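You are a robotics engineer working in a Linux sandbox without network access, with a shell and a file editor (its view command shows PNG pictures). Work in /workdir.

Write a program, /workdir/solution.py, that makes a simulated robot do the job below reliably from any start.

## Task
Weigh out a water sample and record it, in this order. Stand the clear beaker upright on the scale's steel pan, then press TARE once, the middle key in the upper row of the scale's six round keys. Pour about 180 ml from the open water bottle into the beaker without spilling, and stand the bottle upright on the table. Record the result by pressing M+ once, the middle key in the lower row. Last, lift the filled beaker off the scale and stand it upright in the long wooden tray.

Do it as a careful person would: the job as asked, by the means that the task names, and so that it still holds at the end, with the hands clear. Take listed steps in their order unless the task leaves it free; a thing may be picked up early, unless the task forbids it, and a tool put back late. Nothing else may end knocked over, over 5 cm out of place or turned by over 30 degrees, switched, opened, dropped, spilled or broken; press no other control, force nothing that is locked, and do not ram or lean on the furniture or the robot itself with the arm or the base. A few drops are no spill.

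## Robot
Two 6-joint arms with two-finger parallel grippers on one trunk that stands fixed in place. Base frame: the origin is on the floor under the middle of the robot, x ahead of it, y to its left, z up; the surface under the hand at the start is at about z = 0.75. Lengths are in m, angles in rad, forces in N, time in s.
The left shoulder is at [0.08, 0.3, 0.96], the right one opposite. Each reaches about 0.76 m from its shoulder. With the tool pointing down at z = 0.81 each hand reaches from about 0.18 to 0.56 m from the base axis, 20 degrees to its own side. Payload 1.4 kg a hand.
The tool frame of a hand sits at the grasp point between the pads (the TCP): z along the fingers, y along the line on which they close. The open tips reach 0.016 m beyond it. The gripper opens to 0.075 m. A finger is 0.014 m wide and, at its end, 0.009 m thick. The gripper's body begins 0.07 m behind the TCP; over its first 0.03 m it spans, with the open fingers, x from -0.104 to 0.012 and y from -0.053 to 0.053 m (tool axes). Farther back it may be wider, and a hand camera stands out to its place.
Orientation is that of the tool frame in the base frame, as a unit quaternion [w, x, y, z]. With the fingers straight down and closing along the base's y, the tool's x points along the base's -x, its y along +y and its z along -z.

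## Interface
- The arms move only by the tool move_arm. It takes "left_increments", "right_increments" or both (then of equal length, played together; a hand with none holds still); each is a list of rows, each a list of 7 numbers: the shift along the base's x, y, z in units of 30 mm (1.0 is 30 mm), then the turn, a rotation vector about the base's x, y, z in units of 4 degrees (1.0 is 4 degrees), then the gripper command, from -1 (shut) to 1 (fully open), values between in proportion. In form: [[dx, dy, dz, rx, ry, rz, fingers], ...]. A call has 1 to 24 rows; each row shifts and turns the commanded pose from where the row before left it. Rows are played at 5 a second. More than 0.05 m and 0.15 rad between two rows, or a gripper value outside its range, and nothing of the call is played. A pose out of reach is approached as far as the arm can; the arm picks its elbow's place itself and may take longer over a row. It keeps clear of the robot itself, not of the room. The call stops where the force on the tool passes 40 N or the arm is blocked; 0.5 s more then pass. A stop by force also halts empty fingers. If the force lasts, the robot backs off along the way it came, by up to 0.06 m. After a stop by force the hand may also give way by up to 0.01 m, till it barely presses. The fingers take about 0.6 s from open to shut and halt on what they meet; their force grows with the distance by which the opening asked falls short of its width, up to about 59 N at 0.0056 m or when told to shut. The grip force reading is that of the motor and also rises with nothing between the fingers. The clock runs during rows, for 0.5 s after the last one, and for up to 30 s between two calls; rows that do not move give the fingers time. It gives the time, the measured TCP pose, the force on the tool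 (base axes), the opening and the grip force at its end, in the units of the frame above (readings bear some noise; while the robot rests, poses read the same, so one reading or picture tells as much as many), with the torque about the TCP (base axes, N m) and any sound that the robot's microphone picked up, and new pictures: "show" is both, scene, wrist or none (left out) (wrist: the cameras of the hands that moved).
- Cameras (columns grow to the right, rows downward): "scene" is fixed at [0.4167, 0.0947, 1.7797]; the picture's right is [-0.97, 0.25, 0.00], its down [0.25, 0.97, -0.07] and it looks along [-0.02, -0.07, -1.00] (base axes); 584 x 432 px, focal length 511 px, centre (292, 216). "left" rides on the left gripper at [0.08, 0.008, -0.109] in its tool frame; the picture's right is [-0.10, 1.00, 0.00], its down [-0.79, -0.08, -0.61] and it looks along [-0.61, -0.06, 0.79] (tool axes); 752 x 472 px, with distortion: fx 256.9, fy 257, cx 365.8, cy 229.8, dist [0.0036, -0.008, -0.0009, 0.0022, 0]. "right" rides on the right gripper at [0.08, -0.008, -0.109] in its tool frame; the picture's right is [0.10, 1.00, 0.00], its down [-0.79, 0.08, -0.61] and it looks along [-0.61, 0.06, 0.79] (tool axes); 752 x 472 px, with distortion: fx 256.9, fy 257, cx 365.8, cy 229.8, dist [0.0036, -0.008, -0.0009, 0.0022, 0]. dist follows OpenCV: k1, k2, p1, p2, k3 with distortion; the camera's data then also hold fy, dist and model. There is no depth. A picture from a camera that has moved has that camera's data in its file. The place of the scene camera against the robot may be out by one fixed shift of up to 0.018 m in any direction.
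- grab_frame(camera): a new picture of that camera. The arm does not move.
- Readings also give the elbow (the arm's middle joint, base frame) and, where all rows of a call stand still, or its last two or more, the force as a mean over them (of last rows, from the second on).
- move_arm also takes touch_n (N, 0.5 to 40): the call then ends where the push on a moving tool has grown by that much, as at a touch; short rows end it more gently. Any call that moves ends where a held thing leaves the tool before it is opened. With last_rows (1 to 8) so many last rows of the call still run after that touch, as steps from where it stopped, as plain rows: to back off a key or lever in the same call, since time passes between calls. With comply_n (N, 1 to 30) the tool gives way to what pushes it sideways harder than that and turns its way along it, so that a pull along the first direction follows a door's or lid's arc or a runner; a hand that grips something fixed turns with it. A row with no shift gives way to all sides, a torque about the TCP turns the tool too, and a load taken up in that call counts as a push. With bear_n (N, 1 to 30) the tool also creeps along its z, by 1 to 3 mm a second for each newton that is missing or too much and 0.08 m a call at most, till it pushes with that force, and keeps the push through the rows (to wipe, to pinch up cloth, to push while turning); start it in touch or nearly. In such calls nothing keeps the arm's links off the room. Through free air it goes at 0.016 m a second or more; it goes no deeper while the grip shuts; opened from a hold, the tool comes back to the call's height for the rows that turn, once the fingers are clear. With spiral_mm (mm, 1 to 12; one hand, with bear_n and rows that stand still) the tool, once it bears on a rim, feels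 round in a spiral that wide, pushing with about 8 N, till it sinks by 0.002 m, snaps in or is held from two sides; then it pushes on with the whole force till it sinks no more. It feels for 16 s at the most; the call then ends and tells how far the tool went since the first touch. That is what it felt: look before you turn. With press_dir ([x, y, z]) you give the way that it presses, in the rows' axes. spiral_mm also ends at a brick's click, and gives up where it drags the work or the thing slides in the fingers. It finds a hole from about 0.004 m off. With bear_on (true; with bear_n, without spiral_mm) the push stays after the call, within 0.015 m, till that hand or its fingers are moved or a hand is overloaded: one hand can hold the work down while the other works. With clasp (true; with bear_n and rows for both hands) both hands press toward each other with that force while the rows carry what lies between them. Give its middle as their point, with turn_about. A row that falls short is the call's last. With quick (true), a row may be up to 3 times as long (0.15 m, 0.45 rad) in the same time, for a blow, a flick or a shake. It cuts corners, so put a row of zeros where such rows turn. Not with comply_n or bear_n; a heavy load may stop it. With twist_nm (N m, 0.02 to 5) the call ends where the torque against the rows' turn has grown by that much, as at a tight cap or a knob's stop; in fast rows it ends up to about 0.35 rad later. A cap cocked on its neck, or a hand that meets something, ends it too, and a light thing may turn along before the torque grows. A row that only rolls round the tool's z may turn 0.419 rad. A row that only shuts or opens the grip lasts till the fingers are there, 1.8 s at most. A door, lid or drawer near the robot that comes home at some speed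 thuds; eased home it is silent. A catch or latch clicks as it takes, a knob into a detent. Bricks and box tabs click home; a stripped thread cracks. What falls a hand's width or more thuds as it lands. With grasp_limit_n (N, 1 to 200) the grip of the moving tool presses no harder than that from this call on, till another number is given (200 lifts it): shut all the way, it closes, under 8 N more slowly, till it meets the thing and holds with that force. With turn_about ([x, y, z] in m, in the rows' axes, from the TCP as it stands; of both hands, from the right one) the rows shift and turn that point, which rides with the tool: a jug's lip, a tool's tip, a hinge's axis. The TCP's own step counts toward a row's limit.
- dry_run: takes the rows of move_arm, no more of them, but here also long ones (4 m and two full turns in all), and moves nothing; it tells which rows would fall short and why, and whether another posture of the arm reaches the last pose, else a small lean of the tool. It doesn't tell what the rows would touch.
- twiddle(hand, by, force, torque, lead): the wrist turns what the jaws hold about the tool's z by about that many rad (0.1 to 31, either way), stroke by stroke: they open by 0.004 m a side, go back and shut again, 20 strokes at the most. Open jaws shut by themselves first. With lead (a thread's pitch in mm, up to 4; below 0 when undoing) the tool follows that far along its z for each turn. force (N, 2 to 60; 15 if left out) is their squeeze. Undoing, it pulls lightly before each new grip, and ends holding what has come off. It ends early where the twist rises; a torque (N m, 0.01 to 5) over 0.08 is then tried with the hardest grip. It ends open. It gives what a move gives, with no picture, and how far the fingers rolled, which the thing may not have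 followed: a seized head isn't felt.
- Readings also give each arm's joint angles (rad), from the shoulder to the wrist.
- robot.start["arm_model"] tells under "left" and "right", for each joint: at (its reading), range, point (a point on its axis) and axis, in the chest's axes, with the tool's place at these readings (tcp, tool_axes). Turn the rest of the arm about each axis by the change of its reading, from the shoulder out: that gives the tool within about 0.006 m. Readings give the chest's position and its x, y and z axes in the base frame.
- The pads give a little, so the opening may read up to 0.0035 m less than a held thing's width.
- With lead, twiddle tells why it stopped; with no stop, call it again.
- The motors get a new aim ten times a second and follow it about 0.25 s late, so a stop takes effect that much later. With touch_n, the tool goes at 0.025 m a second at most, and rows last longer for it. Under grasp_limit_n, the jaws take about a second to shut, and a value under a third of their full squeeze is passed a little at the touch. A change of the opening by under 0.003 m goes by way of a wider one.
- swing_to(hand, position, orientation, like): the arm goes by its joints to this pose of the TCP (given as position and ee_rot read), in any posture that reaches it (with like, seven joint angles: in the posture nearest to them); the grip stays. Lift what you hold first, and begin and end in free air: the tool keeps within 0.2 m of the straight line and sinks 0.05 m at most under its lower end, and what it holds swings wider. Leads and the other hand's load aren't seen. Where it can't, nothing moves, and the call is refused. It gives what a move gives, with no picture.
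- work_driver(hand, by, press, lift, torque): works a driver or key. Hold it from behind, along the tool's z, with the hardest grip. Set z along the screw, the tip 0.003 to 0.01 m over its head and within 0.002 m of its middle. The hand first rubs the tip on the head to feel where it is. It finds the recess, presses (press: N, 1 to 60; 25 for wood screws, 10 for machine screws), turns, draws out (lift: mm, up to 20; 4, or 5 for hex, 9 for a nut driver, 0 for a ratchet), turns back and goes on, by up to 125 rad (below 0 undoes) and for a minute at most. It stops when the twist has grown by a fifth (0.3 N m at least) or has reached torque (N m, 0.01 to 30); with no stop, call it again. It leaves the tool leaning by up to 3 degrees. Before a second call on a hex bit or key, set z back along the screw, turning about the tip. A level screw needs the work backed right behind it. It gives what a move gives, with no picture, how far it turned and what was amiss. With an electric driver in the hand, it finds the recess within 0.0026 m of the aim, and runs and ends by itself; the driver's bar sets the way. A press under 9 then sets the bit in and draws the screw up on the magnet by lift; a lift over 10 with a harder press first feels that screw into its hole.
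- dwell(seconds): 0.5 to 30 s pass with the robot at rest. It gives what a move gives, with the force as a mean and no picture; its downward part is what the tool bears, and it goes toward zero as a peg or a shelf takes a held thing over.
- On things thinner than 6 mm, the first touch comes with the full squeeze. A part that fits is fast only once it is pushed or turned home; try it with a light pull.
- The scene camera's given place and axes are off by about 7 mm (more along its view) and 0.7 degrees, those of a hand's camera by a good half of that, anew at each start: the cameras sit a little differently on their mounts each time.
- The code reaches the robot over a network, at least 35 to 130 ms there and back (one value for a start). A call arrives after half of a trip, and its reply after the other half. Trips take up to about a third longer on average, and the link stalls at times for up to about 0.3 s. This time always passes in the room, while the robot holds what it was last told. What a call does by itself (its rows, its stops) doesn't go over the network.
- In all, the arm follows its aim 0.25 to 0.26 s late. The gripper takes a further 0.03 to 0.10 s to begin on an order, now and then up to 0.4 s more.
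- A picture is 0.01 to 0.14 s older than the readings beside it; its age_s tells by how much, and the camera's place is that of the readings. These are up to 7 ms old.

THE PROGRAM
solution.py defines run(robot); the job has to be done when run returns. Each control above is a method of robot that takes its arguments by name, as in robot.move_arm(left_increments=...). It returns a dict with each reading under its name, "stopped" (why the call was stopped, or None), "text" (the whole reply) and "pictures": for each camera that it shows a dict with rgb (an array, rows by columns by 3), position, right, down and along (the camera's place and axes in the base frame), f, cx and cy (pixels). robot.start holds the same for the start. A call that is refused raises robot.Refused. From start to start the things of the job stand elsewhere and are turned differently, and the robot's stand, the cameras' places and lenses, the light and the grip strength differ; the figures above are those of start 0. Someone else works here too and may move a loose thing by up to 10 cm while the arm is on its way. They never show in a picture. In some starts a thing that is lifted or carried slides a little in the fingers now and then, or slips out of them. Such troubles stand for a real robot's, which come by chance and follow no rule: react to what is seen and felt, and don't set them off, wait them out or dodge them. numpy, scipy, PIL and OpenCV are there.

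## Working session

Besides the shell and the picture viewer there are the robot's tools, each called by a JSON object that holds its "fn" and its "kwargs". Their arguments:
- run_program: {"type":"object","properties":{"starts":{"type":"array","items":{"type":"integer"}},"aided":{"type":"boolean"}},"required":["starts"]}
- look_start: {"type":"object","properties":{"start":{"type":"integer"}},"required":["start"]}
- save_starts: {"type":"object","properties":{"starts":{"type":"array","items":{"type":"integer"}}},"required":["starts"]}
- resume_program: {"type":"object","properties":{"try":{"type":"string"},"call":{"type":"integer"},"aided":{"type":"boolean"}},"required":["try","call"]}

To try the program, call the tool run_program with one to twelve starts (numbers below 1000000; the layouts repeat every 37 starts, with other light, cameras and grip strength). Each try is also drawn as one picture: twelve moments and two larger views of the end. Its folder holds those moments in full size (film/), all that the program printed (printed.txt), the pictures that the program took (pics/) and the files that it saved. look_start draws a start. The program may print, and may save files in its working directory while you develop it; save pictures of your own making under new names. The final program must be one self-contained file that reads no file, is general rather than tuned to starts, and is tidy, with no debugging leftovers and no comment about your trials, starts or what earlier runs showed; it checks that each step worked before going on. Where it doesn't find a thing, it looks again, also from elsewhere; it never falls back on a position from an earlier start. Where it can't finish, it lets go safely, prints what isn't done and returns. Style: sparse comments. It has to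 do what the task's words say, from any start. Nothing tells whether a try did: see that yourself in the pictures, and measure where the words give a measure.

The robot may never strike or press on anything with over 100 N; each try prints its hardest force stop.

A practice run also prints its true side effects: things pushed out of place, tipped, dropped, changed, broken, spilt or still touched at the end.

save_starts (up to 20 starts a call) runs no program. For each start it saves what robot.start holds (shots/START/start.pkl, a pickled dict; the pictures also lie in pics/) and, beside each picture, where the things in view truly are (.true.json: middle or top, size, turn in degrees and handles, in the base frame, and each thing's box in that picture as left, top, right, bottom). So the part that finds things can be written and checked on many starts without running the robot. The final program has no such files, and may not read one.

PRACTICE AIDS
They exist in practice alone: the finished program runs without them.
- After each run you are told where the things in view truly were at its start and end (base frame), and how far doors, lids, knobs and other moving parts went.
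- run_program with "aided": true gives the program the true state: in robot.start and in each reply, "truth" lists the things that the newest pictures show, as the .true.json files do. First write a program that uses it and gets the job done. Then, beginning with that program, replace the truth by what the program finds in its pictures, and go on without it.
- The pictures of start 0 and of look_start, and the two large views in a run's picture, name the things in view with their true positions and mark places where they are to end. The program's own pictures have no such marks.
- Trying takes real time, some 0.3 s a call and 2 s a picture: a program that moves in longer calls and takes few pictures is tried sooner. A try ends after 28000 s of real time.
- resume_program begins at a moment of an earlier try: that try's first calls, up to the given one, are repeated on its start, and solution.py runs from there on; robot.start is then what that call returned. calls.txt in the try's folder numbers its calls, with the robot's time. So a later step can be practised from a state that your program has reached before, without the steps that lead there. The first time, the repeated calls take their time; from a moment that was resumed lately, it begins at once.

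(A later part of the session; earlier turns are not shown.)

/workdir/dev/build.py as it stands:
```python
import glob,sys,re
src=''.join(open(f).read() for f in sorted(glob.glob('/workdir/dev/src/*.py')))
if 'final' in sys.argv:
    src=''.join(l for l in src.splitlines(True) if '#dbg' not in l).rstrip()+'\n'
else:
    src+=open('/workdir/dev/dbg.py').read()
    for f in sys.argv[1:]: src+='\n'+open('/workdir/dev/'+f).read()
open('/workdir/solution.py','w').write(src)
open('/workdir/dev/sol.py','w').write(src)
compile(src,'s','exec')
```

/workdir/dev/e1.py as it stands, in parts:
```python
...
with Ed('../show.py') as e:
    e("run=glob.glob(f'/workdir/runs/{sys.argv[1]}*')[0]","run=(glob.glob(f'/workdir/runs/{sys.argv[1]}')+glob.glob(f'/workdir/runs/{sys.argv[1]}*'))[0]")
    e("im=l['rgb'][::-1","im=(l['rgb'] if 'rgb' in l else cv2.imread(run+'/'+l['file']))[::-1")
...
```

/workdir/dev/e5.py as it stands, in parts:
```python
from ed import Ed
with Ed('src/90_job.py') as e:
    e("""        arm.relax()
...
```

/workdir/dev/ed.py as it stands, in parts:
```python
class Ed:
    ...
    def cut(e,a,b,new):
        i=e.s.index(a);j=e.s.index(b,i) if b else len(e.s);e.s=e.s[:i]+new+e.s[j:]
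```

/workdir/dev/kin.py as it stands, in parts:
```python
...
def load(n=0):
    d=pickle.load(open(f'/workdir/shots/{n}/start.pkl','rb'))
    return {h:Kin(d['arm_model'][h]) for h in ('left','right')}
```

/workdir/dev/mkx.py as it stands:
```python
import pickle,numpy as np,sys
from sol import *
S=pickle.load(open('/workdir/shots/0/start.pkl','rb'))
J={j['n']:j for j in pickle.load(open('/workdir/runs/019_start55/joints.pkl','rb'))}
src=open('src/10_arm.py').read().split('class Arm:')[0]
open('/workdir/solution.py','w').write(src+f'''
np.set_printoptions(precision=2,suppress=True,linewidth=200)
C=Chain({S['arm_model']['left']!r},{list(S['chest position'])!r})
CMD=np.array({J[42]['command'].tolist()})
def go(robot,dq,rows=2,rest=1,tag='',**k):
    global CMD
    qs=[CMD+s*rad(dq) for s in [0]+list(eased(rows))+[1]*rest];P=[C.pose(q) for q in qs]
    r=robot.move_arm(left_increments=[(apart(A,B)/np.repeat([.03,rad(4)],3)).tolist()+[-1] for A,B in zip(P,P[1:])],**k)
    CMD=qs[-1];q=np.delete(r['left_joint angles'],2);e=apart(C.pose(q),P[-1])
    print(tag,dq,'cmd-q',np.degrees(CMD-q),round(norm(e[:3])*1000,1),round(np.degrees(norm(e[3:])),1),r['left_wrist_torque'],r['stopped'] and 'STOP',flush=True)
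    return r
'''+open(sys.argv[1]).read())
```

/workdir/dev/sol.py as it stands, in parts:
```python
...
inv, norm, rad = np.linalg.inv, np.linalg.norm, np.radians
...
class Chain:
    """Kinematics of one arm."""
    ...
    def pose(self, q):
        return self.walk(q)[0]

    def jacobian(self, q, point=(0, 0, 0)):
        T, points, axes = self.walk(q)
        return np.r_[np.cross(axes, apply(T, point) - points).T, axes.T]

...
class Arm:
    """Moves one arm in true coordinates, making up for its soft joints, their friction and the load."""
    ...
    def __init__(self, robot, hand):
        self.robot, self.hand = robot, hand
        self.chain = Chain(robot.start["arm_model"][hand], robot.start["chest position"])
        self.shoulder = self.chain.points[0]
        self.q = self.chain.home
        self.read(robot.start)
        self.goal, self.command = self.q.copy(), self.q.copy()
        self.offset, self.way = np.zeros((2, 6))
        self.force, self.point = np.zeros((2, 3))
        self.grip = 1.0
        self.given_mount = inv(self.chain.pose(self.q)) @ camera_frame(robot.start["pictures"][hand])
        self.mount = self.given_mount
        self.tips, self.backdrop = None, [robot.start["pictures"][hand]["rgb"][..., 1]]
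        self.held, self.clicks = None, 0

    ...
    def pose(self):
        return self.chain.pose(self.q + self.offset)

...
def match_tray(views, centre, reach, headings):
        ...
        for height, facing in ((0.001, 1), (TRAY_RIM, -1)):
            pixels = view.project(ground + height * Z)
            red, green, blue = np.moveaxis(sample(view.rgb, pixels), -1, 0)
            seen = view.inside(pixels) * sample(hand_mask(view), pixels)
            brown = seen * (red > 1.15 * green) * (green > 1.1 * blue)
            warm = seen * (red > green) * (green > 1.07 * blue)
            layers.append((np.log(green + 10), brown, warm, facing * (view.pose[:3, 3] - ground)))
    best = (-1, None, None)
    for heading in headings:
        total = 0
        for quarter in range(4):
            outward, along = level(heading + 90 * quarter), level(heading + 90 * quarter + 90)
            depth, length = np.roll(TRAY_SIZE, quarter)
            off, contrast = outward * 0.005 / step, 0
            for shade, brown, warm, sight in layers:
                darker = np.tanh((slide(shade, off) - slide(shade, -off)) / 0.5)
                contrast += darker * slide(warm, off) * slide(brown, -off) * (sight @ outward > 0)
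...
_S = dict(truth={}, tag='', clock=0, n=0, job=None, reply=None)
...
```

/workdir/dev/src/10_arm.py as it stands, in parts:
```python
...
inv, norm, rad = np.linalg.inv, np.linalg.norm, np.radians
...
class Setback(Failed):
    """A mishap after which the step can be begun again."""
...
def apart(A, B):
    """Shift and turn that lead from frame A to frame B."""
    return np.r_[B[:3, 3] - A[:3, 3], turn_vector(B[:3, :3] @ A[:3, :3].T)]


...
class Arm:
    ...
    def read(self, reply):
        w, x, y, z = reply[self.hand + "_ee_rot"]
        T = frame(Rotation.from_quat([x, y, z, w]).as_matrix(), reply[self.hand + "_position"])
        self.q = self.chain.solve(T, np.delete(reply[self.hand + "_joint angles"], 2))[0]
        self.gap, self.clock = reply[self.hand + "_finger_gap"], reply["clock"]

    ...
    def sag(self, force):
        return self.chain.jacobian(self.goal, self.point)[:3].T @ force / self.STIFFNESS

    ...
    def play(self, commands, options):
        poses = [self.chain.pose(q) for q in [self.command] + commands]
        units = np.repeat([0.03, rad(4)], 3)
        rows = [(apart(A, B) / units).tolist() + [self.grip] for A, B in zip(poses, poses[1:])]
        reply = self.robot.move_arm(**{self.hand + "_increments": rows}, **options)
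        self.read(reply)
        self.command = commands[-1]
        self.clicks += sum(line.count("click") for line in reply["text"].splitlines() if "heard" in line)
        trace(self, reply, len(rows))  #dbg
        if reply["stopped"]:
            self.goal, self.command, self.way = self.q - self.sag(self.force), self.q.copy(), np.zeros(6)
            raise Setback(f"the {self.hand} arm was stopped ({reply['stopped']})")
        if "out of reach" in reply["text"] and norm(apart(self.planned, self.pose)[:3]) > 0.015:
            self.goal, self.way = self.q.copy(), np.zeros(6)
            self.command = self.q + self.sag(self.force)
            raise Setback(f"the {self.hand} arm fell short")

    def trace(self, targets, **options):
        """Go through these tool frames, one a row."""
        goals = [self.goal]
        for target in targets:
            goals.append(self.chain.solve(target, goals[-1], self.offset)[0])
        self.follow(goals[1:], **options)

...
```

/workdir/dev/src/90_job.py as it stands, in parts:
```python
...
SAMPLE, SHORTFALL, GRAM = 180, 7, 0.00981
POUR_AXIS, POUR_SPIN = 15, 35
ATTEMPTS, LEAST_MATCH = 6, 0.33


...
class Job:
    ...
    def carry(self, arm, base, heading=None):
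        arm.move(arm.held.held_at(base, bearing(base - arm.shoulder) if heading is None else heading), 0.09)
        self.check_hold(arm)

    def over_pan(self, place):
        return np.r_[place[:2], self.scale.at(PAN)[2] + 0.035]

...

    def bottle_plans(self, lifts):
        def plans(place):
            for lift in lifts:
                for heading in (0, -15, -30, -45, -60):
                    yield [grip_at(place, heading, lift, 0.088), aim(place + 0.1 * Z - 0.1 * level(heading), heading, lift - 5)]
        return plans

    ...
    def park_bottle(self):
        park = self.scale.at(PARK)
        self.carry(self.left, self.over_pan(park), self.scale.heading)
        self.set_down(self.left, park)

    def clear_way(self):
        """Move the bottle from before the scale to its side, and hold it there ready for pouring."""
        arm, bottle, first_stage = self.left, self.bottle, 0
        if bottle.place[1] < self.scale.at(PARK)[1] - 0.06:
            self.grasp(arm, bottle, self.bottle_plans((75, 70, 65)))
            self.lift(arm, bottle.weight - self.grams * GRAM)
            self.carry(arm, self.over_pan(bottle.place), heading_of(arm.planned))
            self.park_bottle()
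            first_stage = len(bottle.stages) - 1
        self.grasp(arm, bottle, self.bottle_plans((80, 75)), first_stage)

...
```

{"fn": "resume_program", "kwargs": {"try": "019_start55", "call": 43}}

```text
start 55: the program ran to its end; ended at 113 s after 14 calls; force stops 0; side effects: water is still touched; picture: runs/022_start55/film.png
truly, at the start (base frame, m): lab beaker middle [0.624, -0.09, 0.797], turned -86.0 degrees; weighing surface top [0.588, 0.177, 0.857], turned 0.0 degrees; tare key middle [0.65, 0.047, 0.821], slid to -0.0 (shut 0.0, open 0.001); water bottle middle [0.495, -0.092, 0.856], turned -150.0 degrees; work table top [0.807, -0.2, 0.75], turned 0.0 degrees; weight tray top [0.54, -0.21, 0.756], turned 0.0 degrees; steel weighing bowl middle [0.45, -0.35, 0.774], turned 0.0 degrees; scale power switch middle [0.47, 0.141, 0.805], turned to 12.0 degrees (shut -12.0, open 12.0); wooden weight tray middle [0.54, -0.21, 0.758], turned 0.0 degrees; steel scale pan middle [0.588, 0.177, 0.851], turned 0.0 degrees; bench scale middle [0.588, 0.151, 0.802], turned 0.0 degrees; ballast tub middle [0.528, -0.512, 0.793], turned 28.0 degrees; nut middle [0.713, -0.351, 0.758], turned 31.0 degrees; yellow sample dish middle [0.72, -0.34, 0.763], turned 0.0 degrees; nut middle [0.722, -0.346, 0.766], turned 17.0 degrees; unit key middle [0.668, 0.047, 0.821], slid to -0.0 (shut 0.0, open 0.001)
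truly, at the end (base frame, m): lab beaker middle [0.624, -0.09, 0.797], turned -86.0 degrees; weighing surface top [0.588, 0.177, 0.857], turned 0.0 degrees; water bottle middle [0.611, 0.373, 0.972], turned -149.0 degrees; weight tray top [0.54, -0.21, 0.756], turned 0.0 degrees; steel scale pan middle [0.588, 0.177, 0.851], turned 0.0 degrees; steel weighing bowl middle [0.45, -0.35, 0.774], turned 0.0 degrees; bench scale middle [0.588, 0.151, 0.802], turned 0.0 degrees; wooden weight tray middle [0.54, -0.21, 0.758], turned 0.0 degrees; scale power switch middle [0.47, 0.141, 0.805], turned to 12.0 degrees (shut -12.0, open 12.0); ballast tub middle [0.528, -0.512, 0.793], turned 28.0 degrees; nut middle [0.703, -0.337, 0.758], turned 13.0 degrees; soup spoon middle [0.625, -0.55, 0.759], turned 79.0 degrees; nut middle [0.713, -0.351, 0.758], turned 31.0 degrees; nut middle [0.722, -0.346, 0.766], turned 17.0 degrees; jar lid middle [0.735, -0.465, 0.834], turned -35.0 degrees; yellow sample dish middle [0.72, -0.34, 0.763], turned 0.0 degrees
truly, parts that move: tare key slides from 0 (shut) to 1 (open) mm: -0 at the start, -0 to -0 on the way, -0 at the end; scale power switch turns from -12 (shut) to 12 (open) degrees: 12 at the start, 12 to 12 on the way, 12 at the end; unit key slides from 0 (shut) to 1 (open) mm: -0 at the start, -0 to -0 on the way, -0 at the end
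 [0, 0, 0, 0, 0, 0] cmd-q [-0.26 -0.68 -2.14 -4.19 -0.72 -0.24] 41.9 7.1 [0.0, -0.14, 0.01] None
 [0, 0, 0, -0.15, 0, 0] cmd-q [-0.26 -0.68 -2.14 -4.34 -0.72 -0.24] 42.6 7.2 [-0.01, -0.16, 0.02] None
 [0, 0, 0, -0.15, 0, 0] cmd-q [-0.26 -0.85 -1.62 -4.78 -0.72 -0.24] 41.6 7.3 [-0.01, -0.12, 0.03] None
 [0, 0, 0, -0.15, 0, 0] cmd-q [-0.2  -0.85 -1.62 -4.93 -0.32 -0.24] 42.2 7.5 [-0.01, -0.08, 0.06] None
 [0, 0, 0, -0.15, 0, 0] cmd-q [-0.2  -0.85 -1.62 -5.08 -0.32 -0.24] 42.9 7.6 [0.03, -0.06, 0.06] None
 [0, 0, 0, -0.15, 0, 0] cmd-q [-0.08 -0.96 -1.62 -5.23 -0.21 -0.24] 44.5 7.9 [0.01, -0.1, 0.04] None
 [0, 0, 0, -0.15, 0, 0] cmd-q [-0.2  -1.08 -1.62 -5.21 -0.32 -0.24] 45.5 8.0 [0.0, -0.01, -0.02] None
 [0, 0, 0, -0.15, 0, 0] cmd-q [-0.2  -1.08 -1.51 -5.36 -0.32 -0.24] 45.1 8.0 [-0.02, -0.04, 0.0] None
 [0, 0, 0, -0.15, 0, 0] cmd-q [-0.26 -1.08 -1.51 -5.51 -0.32 -0.24] 45.8 8.1 [0.01, -0.03, 0.02] None
 [0, 0, 0, -0.15, 0, 0] cmd-q [-0.26 -1.08 -1.51 -5.66 -0.32 -0.24] 46.4 8.3 [-0.03, -0.06, -0.03] None
 [0, 0, 0, -0.15, 0, 0] cmd-q [-0.2  -1.19 -1.51 -5.29 -0.32 -0.24] 45.9 8.0 [-0.03, -0.02, -0.01] None
 [0, 0, 0, -0.15, 0, 0] cmd-q [-0.2  -1.19 -1.51 -5.56 -0.32 -0.24] 47.0 8.3 [-0.06, -0.06, 0.02] None
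 [0, 0, 0, -0.15, 0, 0] cmd-q [-0.2  -1.19 -1.45 -5.71 -0.32 -0.24] 47.2 8.4 [0.0, -0.06, 0.03] None
 [0, 0, 0, -0.15, 0, 0] cmd-q [ -0.2   -1.99  -2.25 -10.33  -0.32  -0.13] 80.4 14.6 [0.0, -0.11, -0.01] STOP
```

```bash
cd /workdir/dev; cat > t84.py <<'E'
import pickle,glob,numpy as np,sys
from sol import *
S=pickle.load(open('/workdir/shots/0/start.pkl','rb'))
C={h:Chain(S['arm_model'][h],S['chest position']) for h in('left','right')}
for d in sorted(glob.glob(f'/workdir/runs/{sys.argv[1]}*')):
    J=pickle.load(open(d+'/joints.pkl','rb'));o=[];tag=None
    for j in J:
        if not j['force'].any(): continue
        s=np.degrees(C[j['hand']].jacobian(j['goal'],j['point'])[:3].T@j['force']/Arm.STIFFNESS);e=np.abs(np.degrees(j['command']-j['q']))
        if j['tag']!=tag: o.append([j['tag'],0,0,0]);tag=j['tag']
        o[-1][1]=max(o[-1][1],np.abs(s).max())
        if e.max()>o[-1][2]: o[-1][2:]=e.max(),e.argmax()+1
    print(d[-7:],' '.join(f"{t.replace('bottle ','b').replace('beaker ','g')}:{a:.1f}/{b:.1f}j{k}" for t,a,b,k in o if b>3))
E
python t84.py 019; python t84.py 015; cat fake.py
```

```text
start45 blift:4.7/4.5j4 bdown:4.7/5.2j4 blift:5.4/5.0j4 tilt:4.1/3.4j4 pour:3.3/3.1j5 untilt:3.1/3.7j4 bdown:3.1/3.5j4 glift:2.8/4.0j4 gdown:2.8/4.1j4
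start47 blift:5.1/4.7j4 bdown:5.0/4.8j4 blift:5.4/4.4j4 tilt:4.0/3.4j4 pour:3.3/3.0j4 untilt:3.2/3.7j4 bdown:3.2/3.8j4 glift:3.1/3.9j4 gdown:3.1/4.0j4
start48 blift:4.7/4.0j4 bdown:4.7/4.9j4 blift:5.4/4.6j4 tilt:4.4/4.2j4 pour:3.9/3.2j4 untilt:3.2/4.0j4 bdown:3.2/3.7j4 glift:3.0/4.0j4 gdown:3.0/3.6j4
start49 blift:4.9/4.0j4 bdown:4.9/5.3j4 blift:5.6/4.8j4 tilt:4.3/3.5j4 untilt:3.3/3.2j4 bdown:3.3/3.4j4
start51 blift:4.6/4.2j4 bdown:4.6/4.7j4 blift:5.3/4.9j4 tilt:4.3/3.5j4 pour:3.7/3.6j4 untilt:3.2/3.5j4 bdown:3.2/3.5j4 glift:3.1/3.9j4 gdown:3.1/3.4j4
start53 blift:4.8/3.9j4 bdown:4.8/4.9j4 blift:5.5/4.5j4 tilt:4.3/3.4j4 pour:3.5/3.1j4 untilt:3.3/3.6j4 bdown:3.3/3.4j4 glift:2.7/3.5j4 gdown:2.7/3.2j4
start54 blift:4.8/4.2j4 bdown:4.8/4.9j4 blift:4.9/3.3j4 let go:4.9/3.3j4 bdown:4.9/5.1j4 blift:4.9/4.7j4 tilt:4.2/3.1j4 pour:3.4/3.1j4 untilt:3.2/4.5j4 bdown:3.2/3.9j4 glift:2.7/3.5j4 gdown:2.7/3.6j4
start55 blift:5.6/4.4j4 bdown:5.6/9.2j4 let go:5.6/6.6j4
start15 blift:4.7/4.2j4 bdown:4.7/4.7j4 blift:5.4/4.3j4 tilt:4.3/3.6j4 pour:3.8/3.0j4 untilt:3.2/3.6j4 bdown:3.2/3.3j4 glift:3.5/4.2j4 gdown:3.5/4.1j4
_start2 blift:5.0/4.9j4 bdown:5.0/5.2j4 blift:5.3/4.5j4 tilt:4.1/3.4j4 pour:3.4/3.1j4 untilt:3.1/3.7j4 bdown:3.1/3.7j4 glift:3.3/4.0j4 gdown:3.3/4.4j4
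start26 blift:4.8/4.3j4 bdown:4.8/5.0j4 blift:5.0/4.1j4 tilt:4.2/3.3j4 pour:3.4/3.2j4 untilt:3.2/3.9j4 bdown:3.0/3.5j4 glift:2.8/3.1j4 gdown:2.8/3.5j4
start35 blift:4.8/4.3j4 bdown:4.7/5.1j4 blift:5.4/4.4j4 untilt:3.2/3.5j4 bdown:3.2/3.5j4 glift:2.6/3.5j4 gdown:2.6/3.1j4
_start5 blift:4.5/4.3j4 bdown:4.5/5.1j4 blift:5.3/4.6j4 tilt:4.2/3.9j4 pour:3.6/3.5j4 untilt:3.1/3.1j4 bdown:3.1/4.1j4 glift:3.1/3.8j4 gdown:3.1/3.4j4
_start7 blift:5.5/4.3j4 bdown:5.5/5.8j4 blift:5.6/5.1j4 tilt:4.4/3.2j4 untilt:3.4/3.4j4 bdown:3.4/3.7j4 glift:2.8/3.3j4 gdown:2.8/3.2j4
# kinematic stand-in for a quick check of the motion plan
import sol,pickle,json,glob,sys,numpy as np,io,contextlib
from sol import *
NAMES=dict(beaker='lab beaker',bottle='water bottle')
class Fake:
    class Refused(Exception): pass
    def __init__(f,s):
        f.start=pickle.load(open(f'../shots/{s}/start.pkl','rb'))
        f.T0={t['name']:t for g in glob.glob(f'../shots/{s}/pics/*.true.json') for t in json.load(open(g))['things']}
        f.r=dict(f.start);f.calls=f.pics=0
    def move_arm(f,**k):
        f.calls+=1;j=sol._S['job'];f.r['text']='';f.r['clock']=f.calls*1.0
        for b in j.scale.arms:
            h=b.hand;rows=k.get(h+'_increments',[])
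            for r in rows:
                r=np.array(r);assert norm(r[:3])*.03<.05 and norm(r[3:6])*rad(4)<.15
            if not rows: continue
            T=b.chain.pose(b.goal);x,y,z,w=Rotation.from_matrix(T[:3,:3]).as_quat()
            th=j.bottle if h=='left' else j.beaker
            f.r.update({h+'_position':T[:3,3],h+'_ee_rot':[w,x,y,z],h+'_joint angles':np.insert(b.goal,2,0),h+'_finger_gap':.075 if b.grip>0 else th.width})
            if sol._S['tag']=='press' and norm(b.force)>1.5: f.r['text']='heard: click'
        return dict(f.r)
    def dwell(f,**k): return dict(f.r)
    def grab_frame(f,camera):
        f.pics+=1
        b=getattr(sol._S['job'],camera);p=dict(f.start['pictures'][camera]);C=b.chain.pose(b.q)@b.given_mount
        p.update(position=C[:3,3],right=C[:3,0],down=C[:3,1],along=C[:3,2]);return dict(pictures={camera:p})
def see(self,view):
    self.state[24:27]=F.T0['tare key']['centre'];self.adopt(self.state);return self.panel
Scale.see=see
def search(self,thing,views): thing.place=np.r_[F.T0[NAMES[thing.name]]['centre'][:2]+SHIFT[thing.name],TABLE]
Job.search=search
def loc(matcher,views,centre,reach):
    v=views[0];j=sol._S['job'];hs=(0,.095) if matcher is beaker_match else (.059,.106)
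    px=v.project(centre+np.outer(hs,Z))
    if not v.inside(px).all(): print(' ',sol._S['tag'],'not in view',px[:,1].round())
    return centre.copy(),1
sol.locate=loc
sol.find_tray=lambda *a:frame(turn(Z*rad(F.T0['wooden weight tray']['yaw'])),np.r_[F.T0['wooden weight tray']['centre'][:2]+SHIFT['beaker'][::-1]*.5,.756])
sol.track_label=lambda v,a,b:(b,1)
sol.time.sleep=lambda s:None
sol.find_fingertips=lambda v:None
def disp(view,panel):
    j=sol._S['job'];t=sol._S['tag']
    if t=='check pan' and not j.tared: return 98
    if j.left.held is None or t=='press': return int(F.g)
    tilt=np.degrees(np.arccos((j.left.pose@j.bottle.in_hand)[2,2]));F.g=max(F.g,np.interp(tilt,(76,80,90),(0,60,280)));return int(F.g)
sol.read_display=disp
for n in('tip_report','pour_report','tray_report','report','trace','keep','tell'): setattr(sol,n,lambda *a:None)
sol.note=lambda *a: print(' ',sol._S['tag'],*a,end=';') if a[0] in('SETBACK','FAILED') or (a[0]=='little room' and a[1]<.115) else None
old=Arm.trace
def tr(self,targets,**k):
    old(self,targets,**k);m=norm(apart(self.planned,targets[-1])[:3]);r=np.minimum(self.goal-self.chain.low,self.chain.high-self.goal)
    if m>.001 or r.min()<.07: print(' ',sol._S['tag'],self.hand,'miss',round(m,3),'room',r.round(2))
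Arm.trace=tr
rng=np.random.default_rng(0)
for s in [int(a) for a in sys.argv[1].split(',')] if sys.argv[1]!='all' else range(37):
    F=Fake(s);F.g=0;SHIFT={k:rng.uniform(-1,1,2)*float(sys.argv[2]) if len(sys.argv)>2 else np.zeros(2) for k in NAMES}
    print('\nstart',s,end=' ');print(end='',*([np.add(F.T0[n]['centre'][:2],SHIFT[k]) for k,n in NAMES.items()] if len(sys.argv)>2 else []))
    with contextlib.redirect_stdout(io.StringIO()) as o: sol._run(F)
    print(''.join(l for l in o.getvalue().splitlines(True) if not l.startswith('Done')),end='')
print(F.calls,F.pics)
```

```bash
cd /workdir/dev; cat > x2.py <<'E'
def short(r): print('   ',[l for l in r['text'].splitlines() if not l.startswith(('right_','chest','left_f','left_g','left_w','left_elb','head','left joints','right joints'))])
def swing(robot,q):
    global CMD
    T=C.pose(q);x,y,z,w=Rotation.from_matrix(T[:3,:3]).as_quat()
    r=robot.swing_to(hand='left',position=T[:3,3].tolist(),orientation=[w,x,y,z],like=np.insert(q,2,0).tolist());CMD=q
    print('swing cmd-q',np.degrees(q-np.delete(r['left_joint angles'],2)));short(r)
def run(robot):
    print(robot.dry_run(left_increments=[[0,0,0,0,0,0,-1]]))
    r=go(robot,[0,0,0,-3,0,0],4)
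    q=np.delete(r['left_joint angles'],2)
    swing(robot,q+rad([0,-1.3,-1.2,-4.6,0,0]))
    go(robot,[0,0,0,2,0,0],4)
    go(robot,[0,-2,0,2,0,0],4)
    swing(robot,CMD)
    go(robot,[0,0,0,1,0,0],4)
E
python mkx.py x2.py
```

```text
(no output)
```

{"fn": "resume_program", "kwargs": {"try": "019_start55", "call": 43}}

```text
start 55: the program ran to its end; ended at 104 s after 7 calls; force stops 0; side effects: water is still touched; picture: runs/023_start55/film.png
truly, at the start (base frame, m): lab beaker middle [0.624, -0.09, 0.797], turned -86.0 degrees; weighing surface top [0.588, 0.177, 0.857], turned 0.0 degrees; tare key middle [0.65, 0.047, 0.821], slid to -0.0 (shut 0.0, open 0.001); water bottle middle [0.495, -0.092, 0.856], turned -150.0 degrees; work table top [0.807, -0.2, 0.75], turned 0.0 degrees; weight tray top [0.54, -0.21, 0.756], turned 0.0 degrees; steel weighing bowl middle [0.45, -0.35, 0.774], turned 0.0 degrees; scale power switch middle [0.47, 0.141, 0.805], turned to 12.0 degrees (shut -12.0, open 12.0); wooden weight tray middle [0.54, -0.21, 0.758], turned 0.0 degrees; steel scale pan middle [0.588, 0.177, 0.851], turned 0.0 degrees; bench scale middle [0.588, 0.151, 0.802], turned 0.0 degrees; ballast tub middle [0.528, -0.512, 0.793], turned 28.0 degrees; nut middle [0.713, -0.351, 0.758], turned 31.0 degrees; yellow sample dish middle [0.72, -0.34, 0.763], turned 0.0 degrees; nut middle [0.722, -0.346, 0.766], turned 17.0 degrees; unit key middle [0.668, 0.047, 0.821], slid to -0.0 (shut 0.0, open 0.001)
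truly, at the end (base frame, m): lab beaker middle [0.624, -0.09, 0.797], turned -86.0 degrees; weighing surface top [0.588, 0.177, 0.857], turned 0.0 degrees; water bottle middle [0.614, 0.373, 0.996], turned -149.0 degrees; weight tray top [0.54, -0.21, 0.756], turned 0.0 degrees; steel scale pan middle [0.588, 0.177, 0.851], turned 0.0 degrees; steel weighing bowl middle [0.45, -0.35, 0.774], turned 0.0 degrees; bench scale middle [0.588, 0.151, 0.802], turned 0.0 degrees; wooden weight tray middle [0.54, -0.21, 0.758], turned 0.0 degrees; scale power switch middle [0.47, 0.141, 0.805], turned to 12.0 degrees (shut -12.0, open 12.0); ballast tub middle [0.528, -0.512, 0.793], turned 28.0 degrees; nut middle [0.703, -0.337, 0.758], turned 13.0 degrees; soup spoon middle [0.625, -0.55, 0.759], turned 79.0 degrees; nut middle [0.713, -0.351, 0.758], turned 31.0 degrees; nut middle [0.722, -0.346, 0.766], turned 17.0 degrees; jar lid middle [0.735, -0.465, 0.834], turned -35.0 degrees; yellow sample dish middle [0.72, -0.34, 0.763], turned 0.0 degrees
truly, parts that move: tare key slides from 0 (shut) to 1 (open) mm: -0 at the start, -0 to -0 on the way, -0 at the end; scale power switch turns from -12 (shut) to 12 (open) degrees: 12 at the start, 12 to 12 on the way, 12 at the end; unit key slides from 0 (shut) to 1 (open) mm: -0 at the start, -0 to -0 on the way, -0 at the end
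{'stopped': None, 'text': 'every row is in reach', 'every row is in reach': '', 'pictures': {}}
 [0, 0, 0, -3, 0, 0] cmd-q [-0.2  -0.96 -1.74 -5.82 -0.38 -0.13] 48.0 8.5 [-0.04, 0.01, -0.01] None
swing cmd-q [-0.06 -1.3  -1.2  -4.77 -0.11  0.  ]
    ['clock: 99.0', 'left_position: [0.6163, 0.3774, 1.0201]', 'left_ee_rot: [0.666, 0.029, 0.745, 0.024]', 'left_joint angles: [-0.187, 0.335, 0.0, 1.967, -0.618, 1.384, -0.096]']
 [0, 0, 0, 2, 0, 0] cmd-q [-0.06 -1.3  -1.2  -4.09 -0.11  0.  ] 39.2 6.6 [0.0, -0.09, 0.0] None
 [0, -2, 0, 2, 0, 0] cmd-q [-0.06 -2.73 -1.09 -4.38  0.    0.  ] 52.4 8.2 [0.01, -0.09, 0.02] None
swing cmd-q [-0.06 -2.73 -1.09 -4.38  0.    0.  ]
    ['clock: 102.9', 'left_position: [0.6113, 0.3767, 1.0122]', 'left_ee_rot: [0.648, 0.026, 0.761, 0.02]', 'left_joint angles: [-0.187, 0.325, 0.0, 1.965, -0.555, 1.382, -0.096]']
 [0, 0, 0, 1, 0, 0] cmd-q [-0.06 -2.38 -1.09 -4.3  -0.11  0.  ] 48.8 7.8 [0.0, -0.11, -0.01] None
```

```bash
cd /workdir/dev; python - <<'E'
from ed import Ed
with Ed('src/10_arm.py') as e:
    e.cut('''        if reply["stopped"]:
            self.goal''','''    def trace(self''','''        if reply["stopped"] or ("out of reach" in reply["text"] and norm(apart(self.planned, self.pose)[:3]) > 0.015):
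            self.hold_here()
            raise Setback(f"the {self.hand} arm did not get there ({reply['stopped'] or 'out of reach'})")

    def hold_here(self):
        """Set the commanded pose afresh, so that the arm bears its load where it is."""
        self.goal, self.way = self.q.copy(), np.zeros(6)
        self.command = self.q + self.sag(self.force)
        T = self.chain.pose(self.command)
        with suppress(self.robot.Refused):
            self.read(self.robot.swing_to(hand=self.hand, position=T[:3, 3].tolist(), like=np.insert(self.command, 2, 0).tolist(),
                                          orientation=np.roll(Rotation.from_matrix(T[:3, :3]).as_quat(), 1).tolist()))

''')
with Ed('src/90_job.py') as e:
    e('''POUR_AXIS, POUR_SPIN = 15, 35
''','''POUR_AXIS, POUR_SPIN = 15, 35
PARK_HEADING = -25  # A hand turned aside shortens the bottle's lever on the wrist.
''')
    e('''    def bottle_plans(self, lifts):''','''    def bottle_plans(self, lifts, headings):''')
    e('''for heading in (0, -15, -30, -45, -60):''','''for heading in headings:''')
    e('''self.carry(self.left, self.over_pan(park), self.scale.heading)''','''self.carry(self.left, self.over_pan(park), self.scale.heading + PARK_HEADING)''')
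    e('''self.bottle_plans((75, 70, 65))''','''self.bottle_plans((75, 70, 65), (0, -15, -30, -45, -60))''')
    e('''self.bottle_plans((80, 75))''','''self.bottle_plans((80, 75), self.scale.heading + PARK_HEADING + np.array([0, -10, 5]))''')
with Ed('fake.py') as e:
    e('''Arm.trace=tr
''','''Arm.trace=tr
oldp=Arm.play
def pl(self,commands,options):
    oldp(self,commands,options)
    s=np.degrees(np.abs(commands[-1]-(self.goal if self.command is commands[-1] and len(commands)<24 else commands[-1]))).max()
    s=np.degrees(np.abs(self.chain.jacobian(commands[-1]-self.sag(self.force),self.point)[:3].T@self.force/self.STIFFNESS)).max()
    if s>4.45: print(' ',sol._S['tag'],'strain %.1f'%s,len(commands),end=';')
Arm.play=pl
''')
    e("if a[0] in('SETBACK','FAILED') or","if a[0] in('SETBACK','FAILED') or (a[0]=='grip' and sol._S['tag']=='bottle in') or")
E
cat ed.py; sed -n '/def play/,/def trace/p' src/10_arm.py | head -30; python build.py; time python fake.py all | sed 's/  bottle in grip/ g/g; s/ 0.088//g' | tr -s '\n'
```

```text
class Ed:
    def __init__(e,f): e.f='/workdir/dev/'+f;e.s=open(e.f).read()
    def __enter__(e): return e
    def __exit__(e,t,*a):
        if t is None: open(e.f,'w').write(e.s)
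    def __call__(e,a,b):
        assert e.s.count(a)==1,(e.s.count(a),a)
        e.s=e.s.replace(a,b)
    def cut(e,a,b,new):
        i=e.s.index(a);j=e.s.index(b,i) if b else len(e.s);e.s=e.s[:i]+new+e.s[j:]
    def play(self, commands, options):
        poses = [self.chain.pose(q) for q in [self.command] + commands]
        units = np.repeat([0.03, rad(4)], 3)
        rows = [(apart(A, B) / units).tolist() + [self.grip] for A, B in zip(poses, poses[1:])]
        reply = self.robot.move_arm(**{self.hand + "_increments": rows}, **options)
        self.read(reply)
        self.command = commands[-1]
        self.clicks += sum(line.count("click") for line in reply["text"].splitlines() if "heard" in line)
        trace(self, reply, len(rows))  #dbg
        if reply["stopped"] or ("out of reach" in reply["text"] and norm(apart(self.planned, self.pose)[:3]) > 0.015):
            self.hold_here()
            raise Setback(f"the {self.hand} arm did not get there ({reply['stopped'] or 'out of reach'})")

    def hold_here(self):
        """Set the commanded pose afresh, so that the arm bears its load where it is."""
        self.goal, self.way = self.q.copy(), np.zeros(6)
        self.command = self.q + self.sag(self.force)
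        T = self.chain.pose(self.command)
        with suppress(self.robot.Refused):
            self.read(self.robot.swing_to(hand=self.hand, position=T[:3, 3].tolist(), like=np.insert(self.command, 2, 0).tolist(),
                                          orientation=np.roll(Rotation.from_matrix(T[:3, :3]).as_quat(), 1).tolist()))

    def trace(self, targets, **options):

start 0   survey left little room 0.11;  bottle stage 0 little room 0.11;  bottle stage 1 little room 0.11; g -60 65;  bottle lift strain 4.5 7;  bottle lift strain 4.5 9; g -25 80;  bottle lift strain 4.5 7;  bottle lift strain 4.8 9;Done: 176 g of water weighed out and recorded.
start 1   survey left little room 0.09;  bottle stage 0 little room 0.09;  bottle stage 1 little room 0.09; g -60 65; g -25 80;  bottle lift strain 4.5 7;  bottle lift strain 4.8 9;Done: 176 g of water weighed out and recorded.
start 2  g 0 75;  bottle lift strain 4.7 24; g -25 80;  bottle lift strain 4.6 7;  bottle lift strain 4.9 9;Done: 176 g of water weighed out and recorded.
start 3  g -60 65; g -25 80;  bottle lift strain 4.6 9;Done: 176 g of water weighed out and recorded.
start 4  g -60 65;  bottle lift strain 4.8 7;  bottle lift strain 4.8 9; g -25 80;  bottle lift strain 4.5 7;  bottle lift strain 4.8 9;Done: 176 g of water weighed out and recorded.
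start 5  g -60 65;  bottle lift strain 4.6 7;  bottle lift strain 4.6 9; g -25 80;  bottle lift strain 4.6 9;Done: 176 g of water weighed out and recorded.
start 6   survey left little room 0.09;  bottle stage 0 little room 0.09;  bottle stage 1 little room 0.09; g -60 65; g -25 80;  bottle lift strain 4.5 7;  bottle lift strain 4.8 9;Done: 176 g of water weighed out and recorded.
start 7  g 0 75; g -25 80;  bottle lift strain 4.5 7;  bottle lift strain 4.8 9;Done: 176 g of water weighed out and recorded.
start 8   survey left little room 0.08;  bottle stage 0 little room 0.08;  bottle stage 1 little room 0.08; g -60 65;  bottle lift strain 4.5 7;  bottle lift strain 4.5 9; g -25 80;  bottle lift strain 4.5 7;  bottle lift strain 4.8 9;Done: 176 g of water weighed out and recorded.
start 9   survey left little room 0.07;  bottle stage 0 little room 0.07;  bottle stage 1 little room 0.07; g -60 65; g -25 80;  bottle lift strain 4.7 9;Done: 176 g of water weighed out and recorded.
start 10  g 0 75;  bottle lift strain 4.7 24; g -25 80;  bottle lift strain 4.6 7;  bottle lift strain 4.9 9;Done: 176 g of water weighed out and recorded.
start 11  g -60 65; g -25 80;  bottle lift strain 4.6 9;Done: 176 g of water weighed out and recorded.
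start 12   survey left little room 0.09;  bottle stage 0 little room 0.09;  bottle stage 1 little room 0.09; g -60 65; g -25 80;  bottle lift strain 4.5 7;  bottle lift strain 4.8 9;Done: 176 g of water weighed out and recorded.
start 13  g -60 65;  bottle lift strain 4.8 7;  bottle lift strain 4.8 9; g -25 80;  bottle lift strain 4.7 9;Done: 176 g of water weighed out and recorded.
start 14   survey left little room 0.11;  bottle stage 0 little room 0.11;  bottle stage 1 little room 0.11; g -60 65; g -25 80;  bottle lift strain 4.6 9;Done: 176 g of water weighed out and recorded.
start 15  g -60 65; g -25 80;  press little room 0.08;  bottle lift strain 4.7 9;Done: 176 g of water weighed out and recorded.
start 16  g -60 65;  bottle lift strain 4.5 7;  bottle lift strain 4.5 9; g -25 80;  bottle lift strain 4.5 7;  bottle lift strain 4.8 9;Done: 176 g of water weighed out and recorded.
start 17  g -60 65;  bottle lift strain 4.8 7;  bottle lift strain 4.8 9; g -25 80;  bottle lift strain 4.7 9;Done: 176 g of water weighed out and recorded.
start 18  g 0 75;  bottle lift strain 4.5 24; g -25 80;  bottle lift strain 4.5 7;  bottle lift strain 4.8 9;Done: 176 g of water weighed out and recorded.
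start 19  g 0 75;  bottle lift strain 4.5 24; g -25 80;  bottle lift strain 4.6 7;  bottle lift strain 4.9 9;Done: 176 g of water weighed out and recorded.
start 20  g -60 65;  bottle lift strain 4.5 7;  bottle lift strain 4.5 9; g -25 80;  bottle lift strain 4.5 7;  bottle lift strain 4.8 9;Done: 176 g of water weighed out and recorded.
start 21  g -30 70;  bottle lift strain 4.9 7;  bottle lift strain 4.9 9; g -25 80;  bottle lift strain 4.5 7;  bottle lift strain 4.8 9;Done: 176 g of water weighed out and recorded.
start 22  g 0 75; g -25 80;  bottle lift strain 4.6 9;Done: 176 g of water weighed out and recorded.
start 23  g 0 75;  bottle lift strain 4.7 24; g -25 80;  bottle lift strain 4.6 7;  bottle lift strain 4.9 9;Done: 176 g of water weighed out and recorded.
start 24   survey left little room 0.09;  bottle stage 0 little room 0.09;  bottle stage 1 little room 0.09; g -60 65;  bottle lift strain 4.6 7;  bottle lift strain 4.6 9; g -25 80;  bottle lift strain 4.7 9;Done: 176 g of water weighed out and recorded.
start 25   survey left little room 0.07;  bottle stage 0 little room 0.07;  bottle stage 1 little room 0.07; g -60 65; g -25 80;  bottle lift strain 4.7 9;Done: 176 g of water weighed out and recorded.
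start 26   survey left little room 0.05;  bottle stage 0 little room 0.05;  bottle stage 1 little room 0.05; g -60 65; g -25 80;  bottle lift strain 4.7 9;Done: 176 g of water weighed out and recorded.
start 27  g 0 75;  bottle lift strain 4.7 24; g -25 80;  bottle lift strain 4.6 7;  bottle lift strain 4.9 9;Done: 176 g of water weighed out and recorded.
start 28  g -15 75;  bottle lift strain 4.5 7;  bottle lift strain 4.5 9;  bottle lift strain 4.5 24; g -25 80;  bottle lift strain 4.5 7;  bottle lift strain 4.8 9;Done: 176 g of water weighed out and recorded.
start 29   survey left little room 0.1;  bottle stage 0 little room 0.1;  bottle stage 1 little room 0.1; g -60 65; g -25 80;  bottle lift strain 4.5 7;  bottle lift strain 4.8 9;Done: 176 g of water weighed out and recorded.
start 30  g 0 75;  bottle lift strain 4.7 24; g -25 80;  bottle lift strain 4.6 7;  bottle lift strain 4.9 9;Done: 176 g of water weighed out and recorded.
start 31  g -60 65; g -25 80;  press little room 0.08;  bottle lift strain 4.7 9;Done: 176 g of water weighed out and recorded.
start 32   survey left little room 0.11;  bottle stage 0 little room 0.11;  bottle stage 1 little room 0.11; g -60 65; g -25 80;  bottle lift strain 4.5 7;  bottle lift strain 4.8 9;Done: 176 g of water weighed out and recorded.
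start 33  g -60 65;  bottle lift strain 4.8 7;  bottle lift strain 4.8 9; g -25 80;  bottle lift strain 4.5 7;  bottle lift strain 4.8 9;Done: 176 g of water weighed out and recorded.
start 34  g -60 65;  bottle lift strain 4.7 7;  bottle lift strain 4.7 9; g -25 80;  bottle lift strain 4.5 7;  bottle lift strain 4.8 9;Done: 176 g of water weighed out and recorded.
start 35  g -60 65;  bottle lift strain 4.7 7;  bottle lift strain 4.7 9; g -25 80;  bottle lift strain 4.5 7;  bottle lift strain 4.8 9;Done: 176 g of water weighed out and recorded.
start 36  g 0 75;  bottle lift strain 4.6 24; g -25 80;  bottle lift strain 4.7 9;Done: 176 g of water weighed out and recorded.
135 102/workdir/dev/fake.py:47: RuntimeWarning: invalid value encountered in arccos
  tilt=np.degrees(np.arccos((j.left.pose@j.bottle.in_hand)[2,2]));F.g=max(F.g,np.interp(tilt,(76,80,90),(0,60,280)));return int(F.g)

real	3m0.158s
user	2m58.507s
sys	0m0.734s
```

```bash
cd /workdir; ls; ls dev dev/src; wc -l dev/src/*; cd dev; python build.py; wc -l ../solution.py
```

```text
dev
mont.py
pics
runs
shots
show.py
solution.py
start0
tab.py
dev:
base0.py
build.py
camlib.py
dbg.py
dist.py
e1.py
e2.py
e3.py
e4.py
e5.py
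e6.py
e6_oldjob.py
e7.py
e8.py
e9.py
ed.py
fake.py
final_v15.py
kin.py
kinpart.py
mkx.py
off.py
out.txt
panel.py
sol.py
src
src_v14
src_v15
sumr.py
t1.py
t10.py
t11.py
t12.py
t13.py
t14.py
t2.py
t20.py
t21.py
t22.py
t23.py
t24.py
t25.py
t26.py
t27.py
t28.py
t3.py
t30.py
t31.py
t4.py
t40.py
t41.py
t42.py
t43.py
t44.py
t45.py
t46.py
t47.py
t5.py
t50.py
t51.py
t52.py
t53.py
t6.py
t60.py
t61.py
t62.py
t63.py
t64.py
t65.py
t66.py
t67.py
t68.py
t69.py
t7.py
t70.py
t71.py
t72.py
t73.py
t74.py
t75.py
t8.py
t80.py
t81.py
t82.py
t83.py
t84.py
t9.py
tips.py
x1.py
x2.py

dev/src:
10_arm.py
20_view.py
30_panel.py
40_display.py
50_things.py
90_job.py
  266 dev/src/10_arm.py
   93 dev/src/20_view.py
  204 dev/src/30_panel.py
   31 dev/src/40_display.py
  184 dev/src/50_things.py
  570 dev/src/90_job.py
 1348 total
1470 ../solution.py
```

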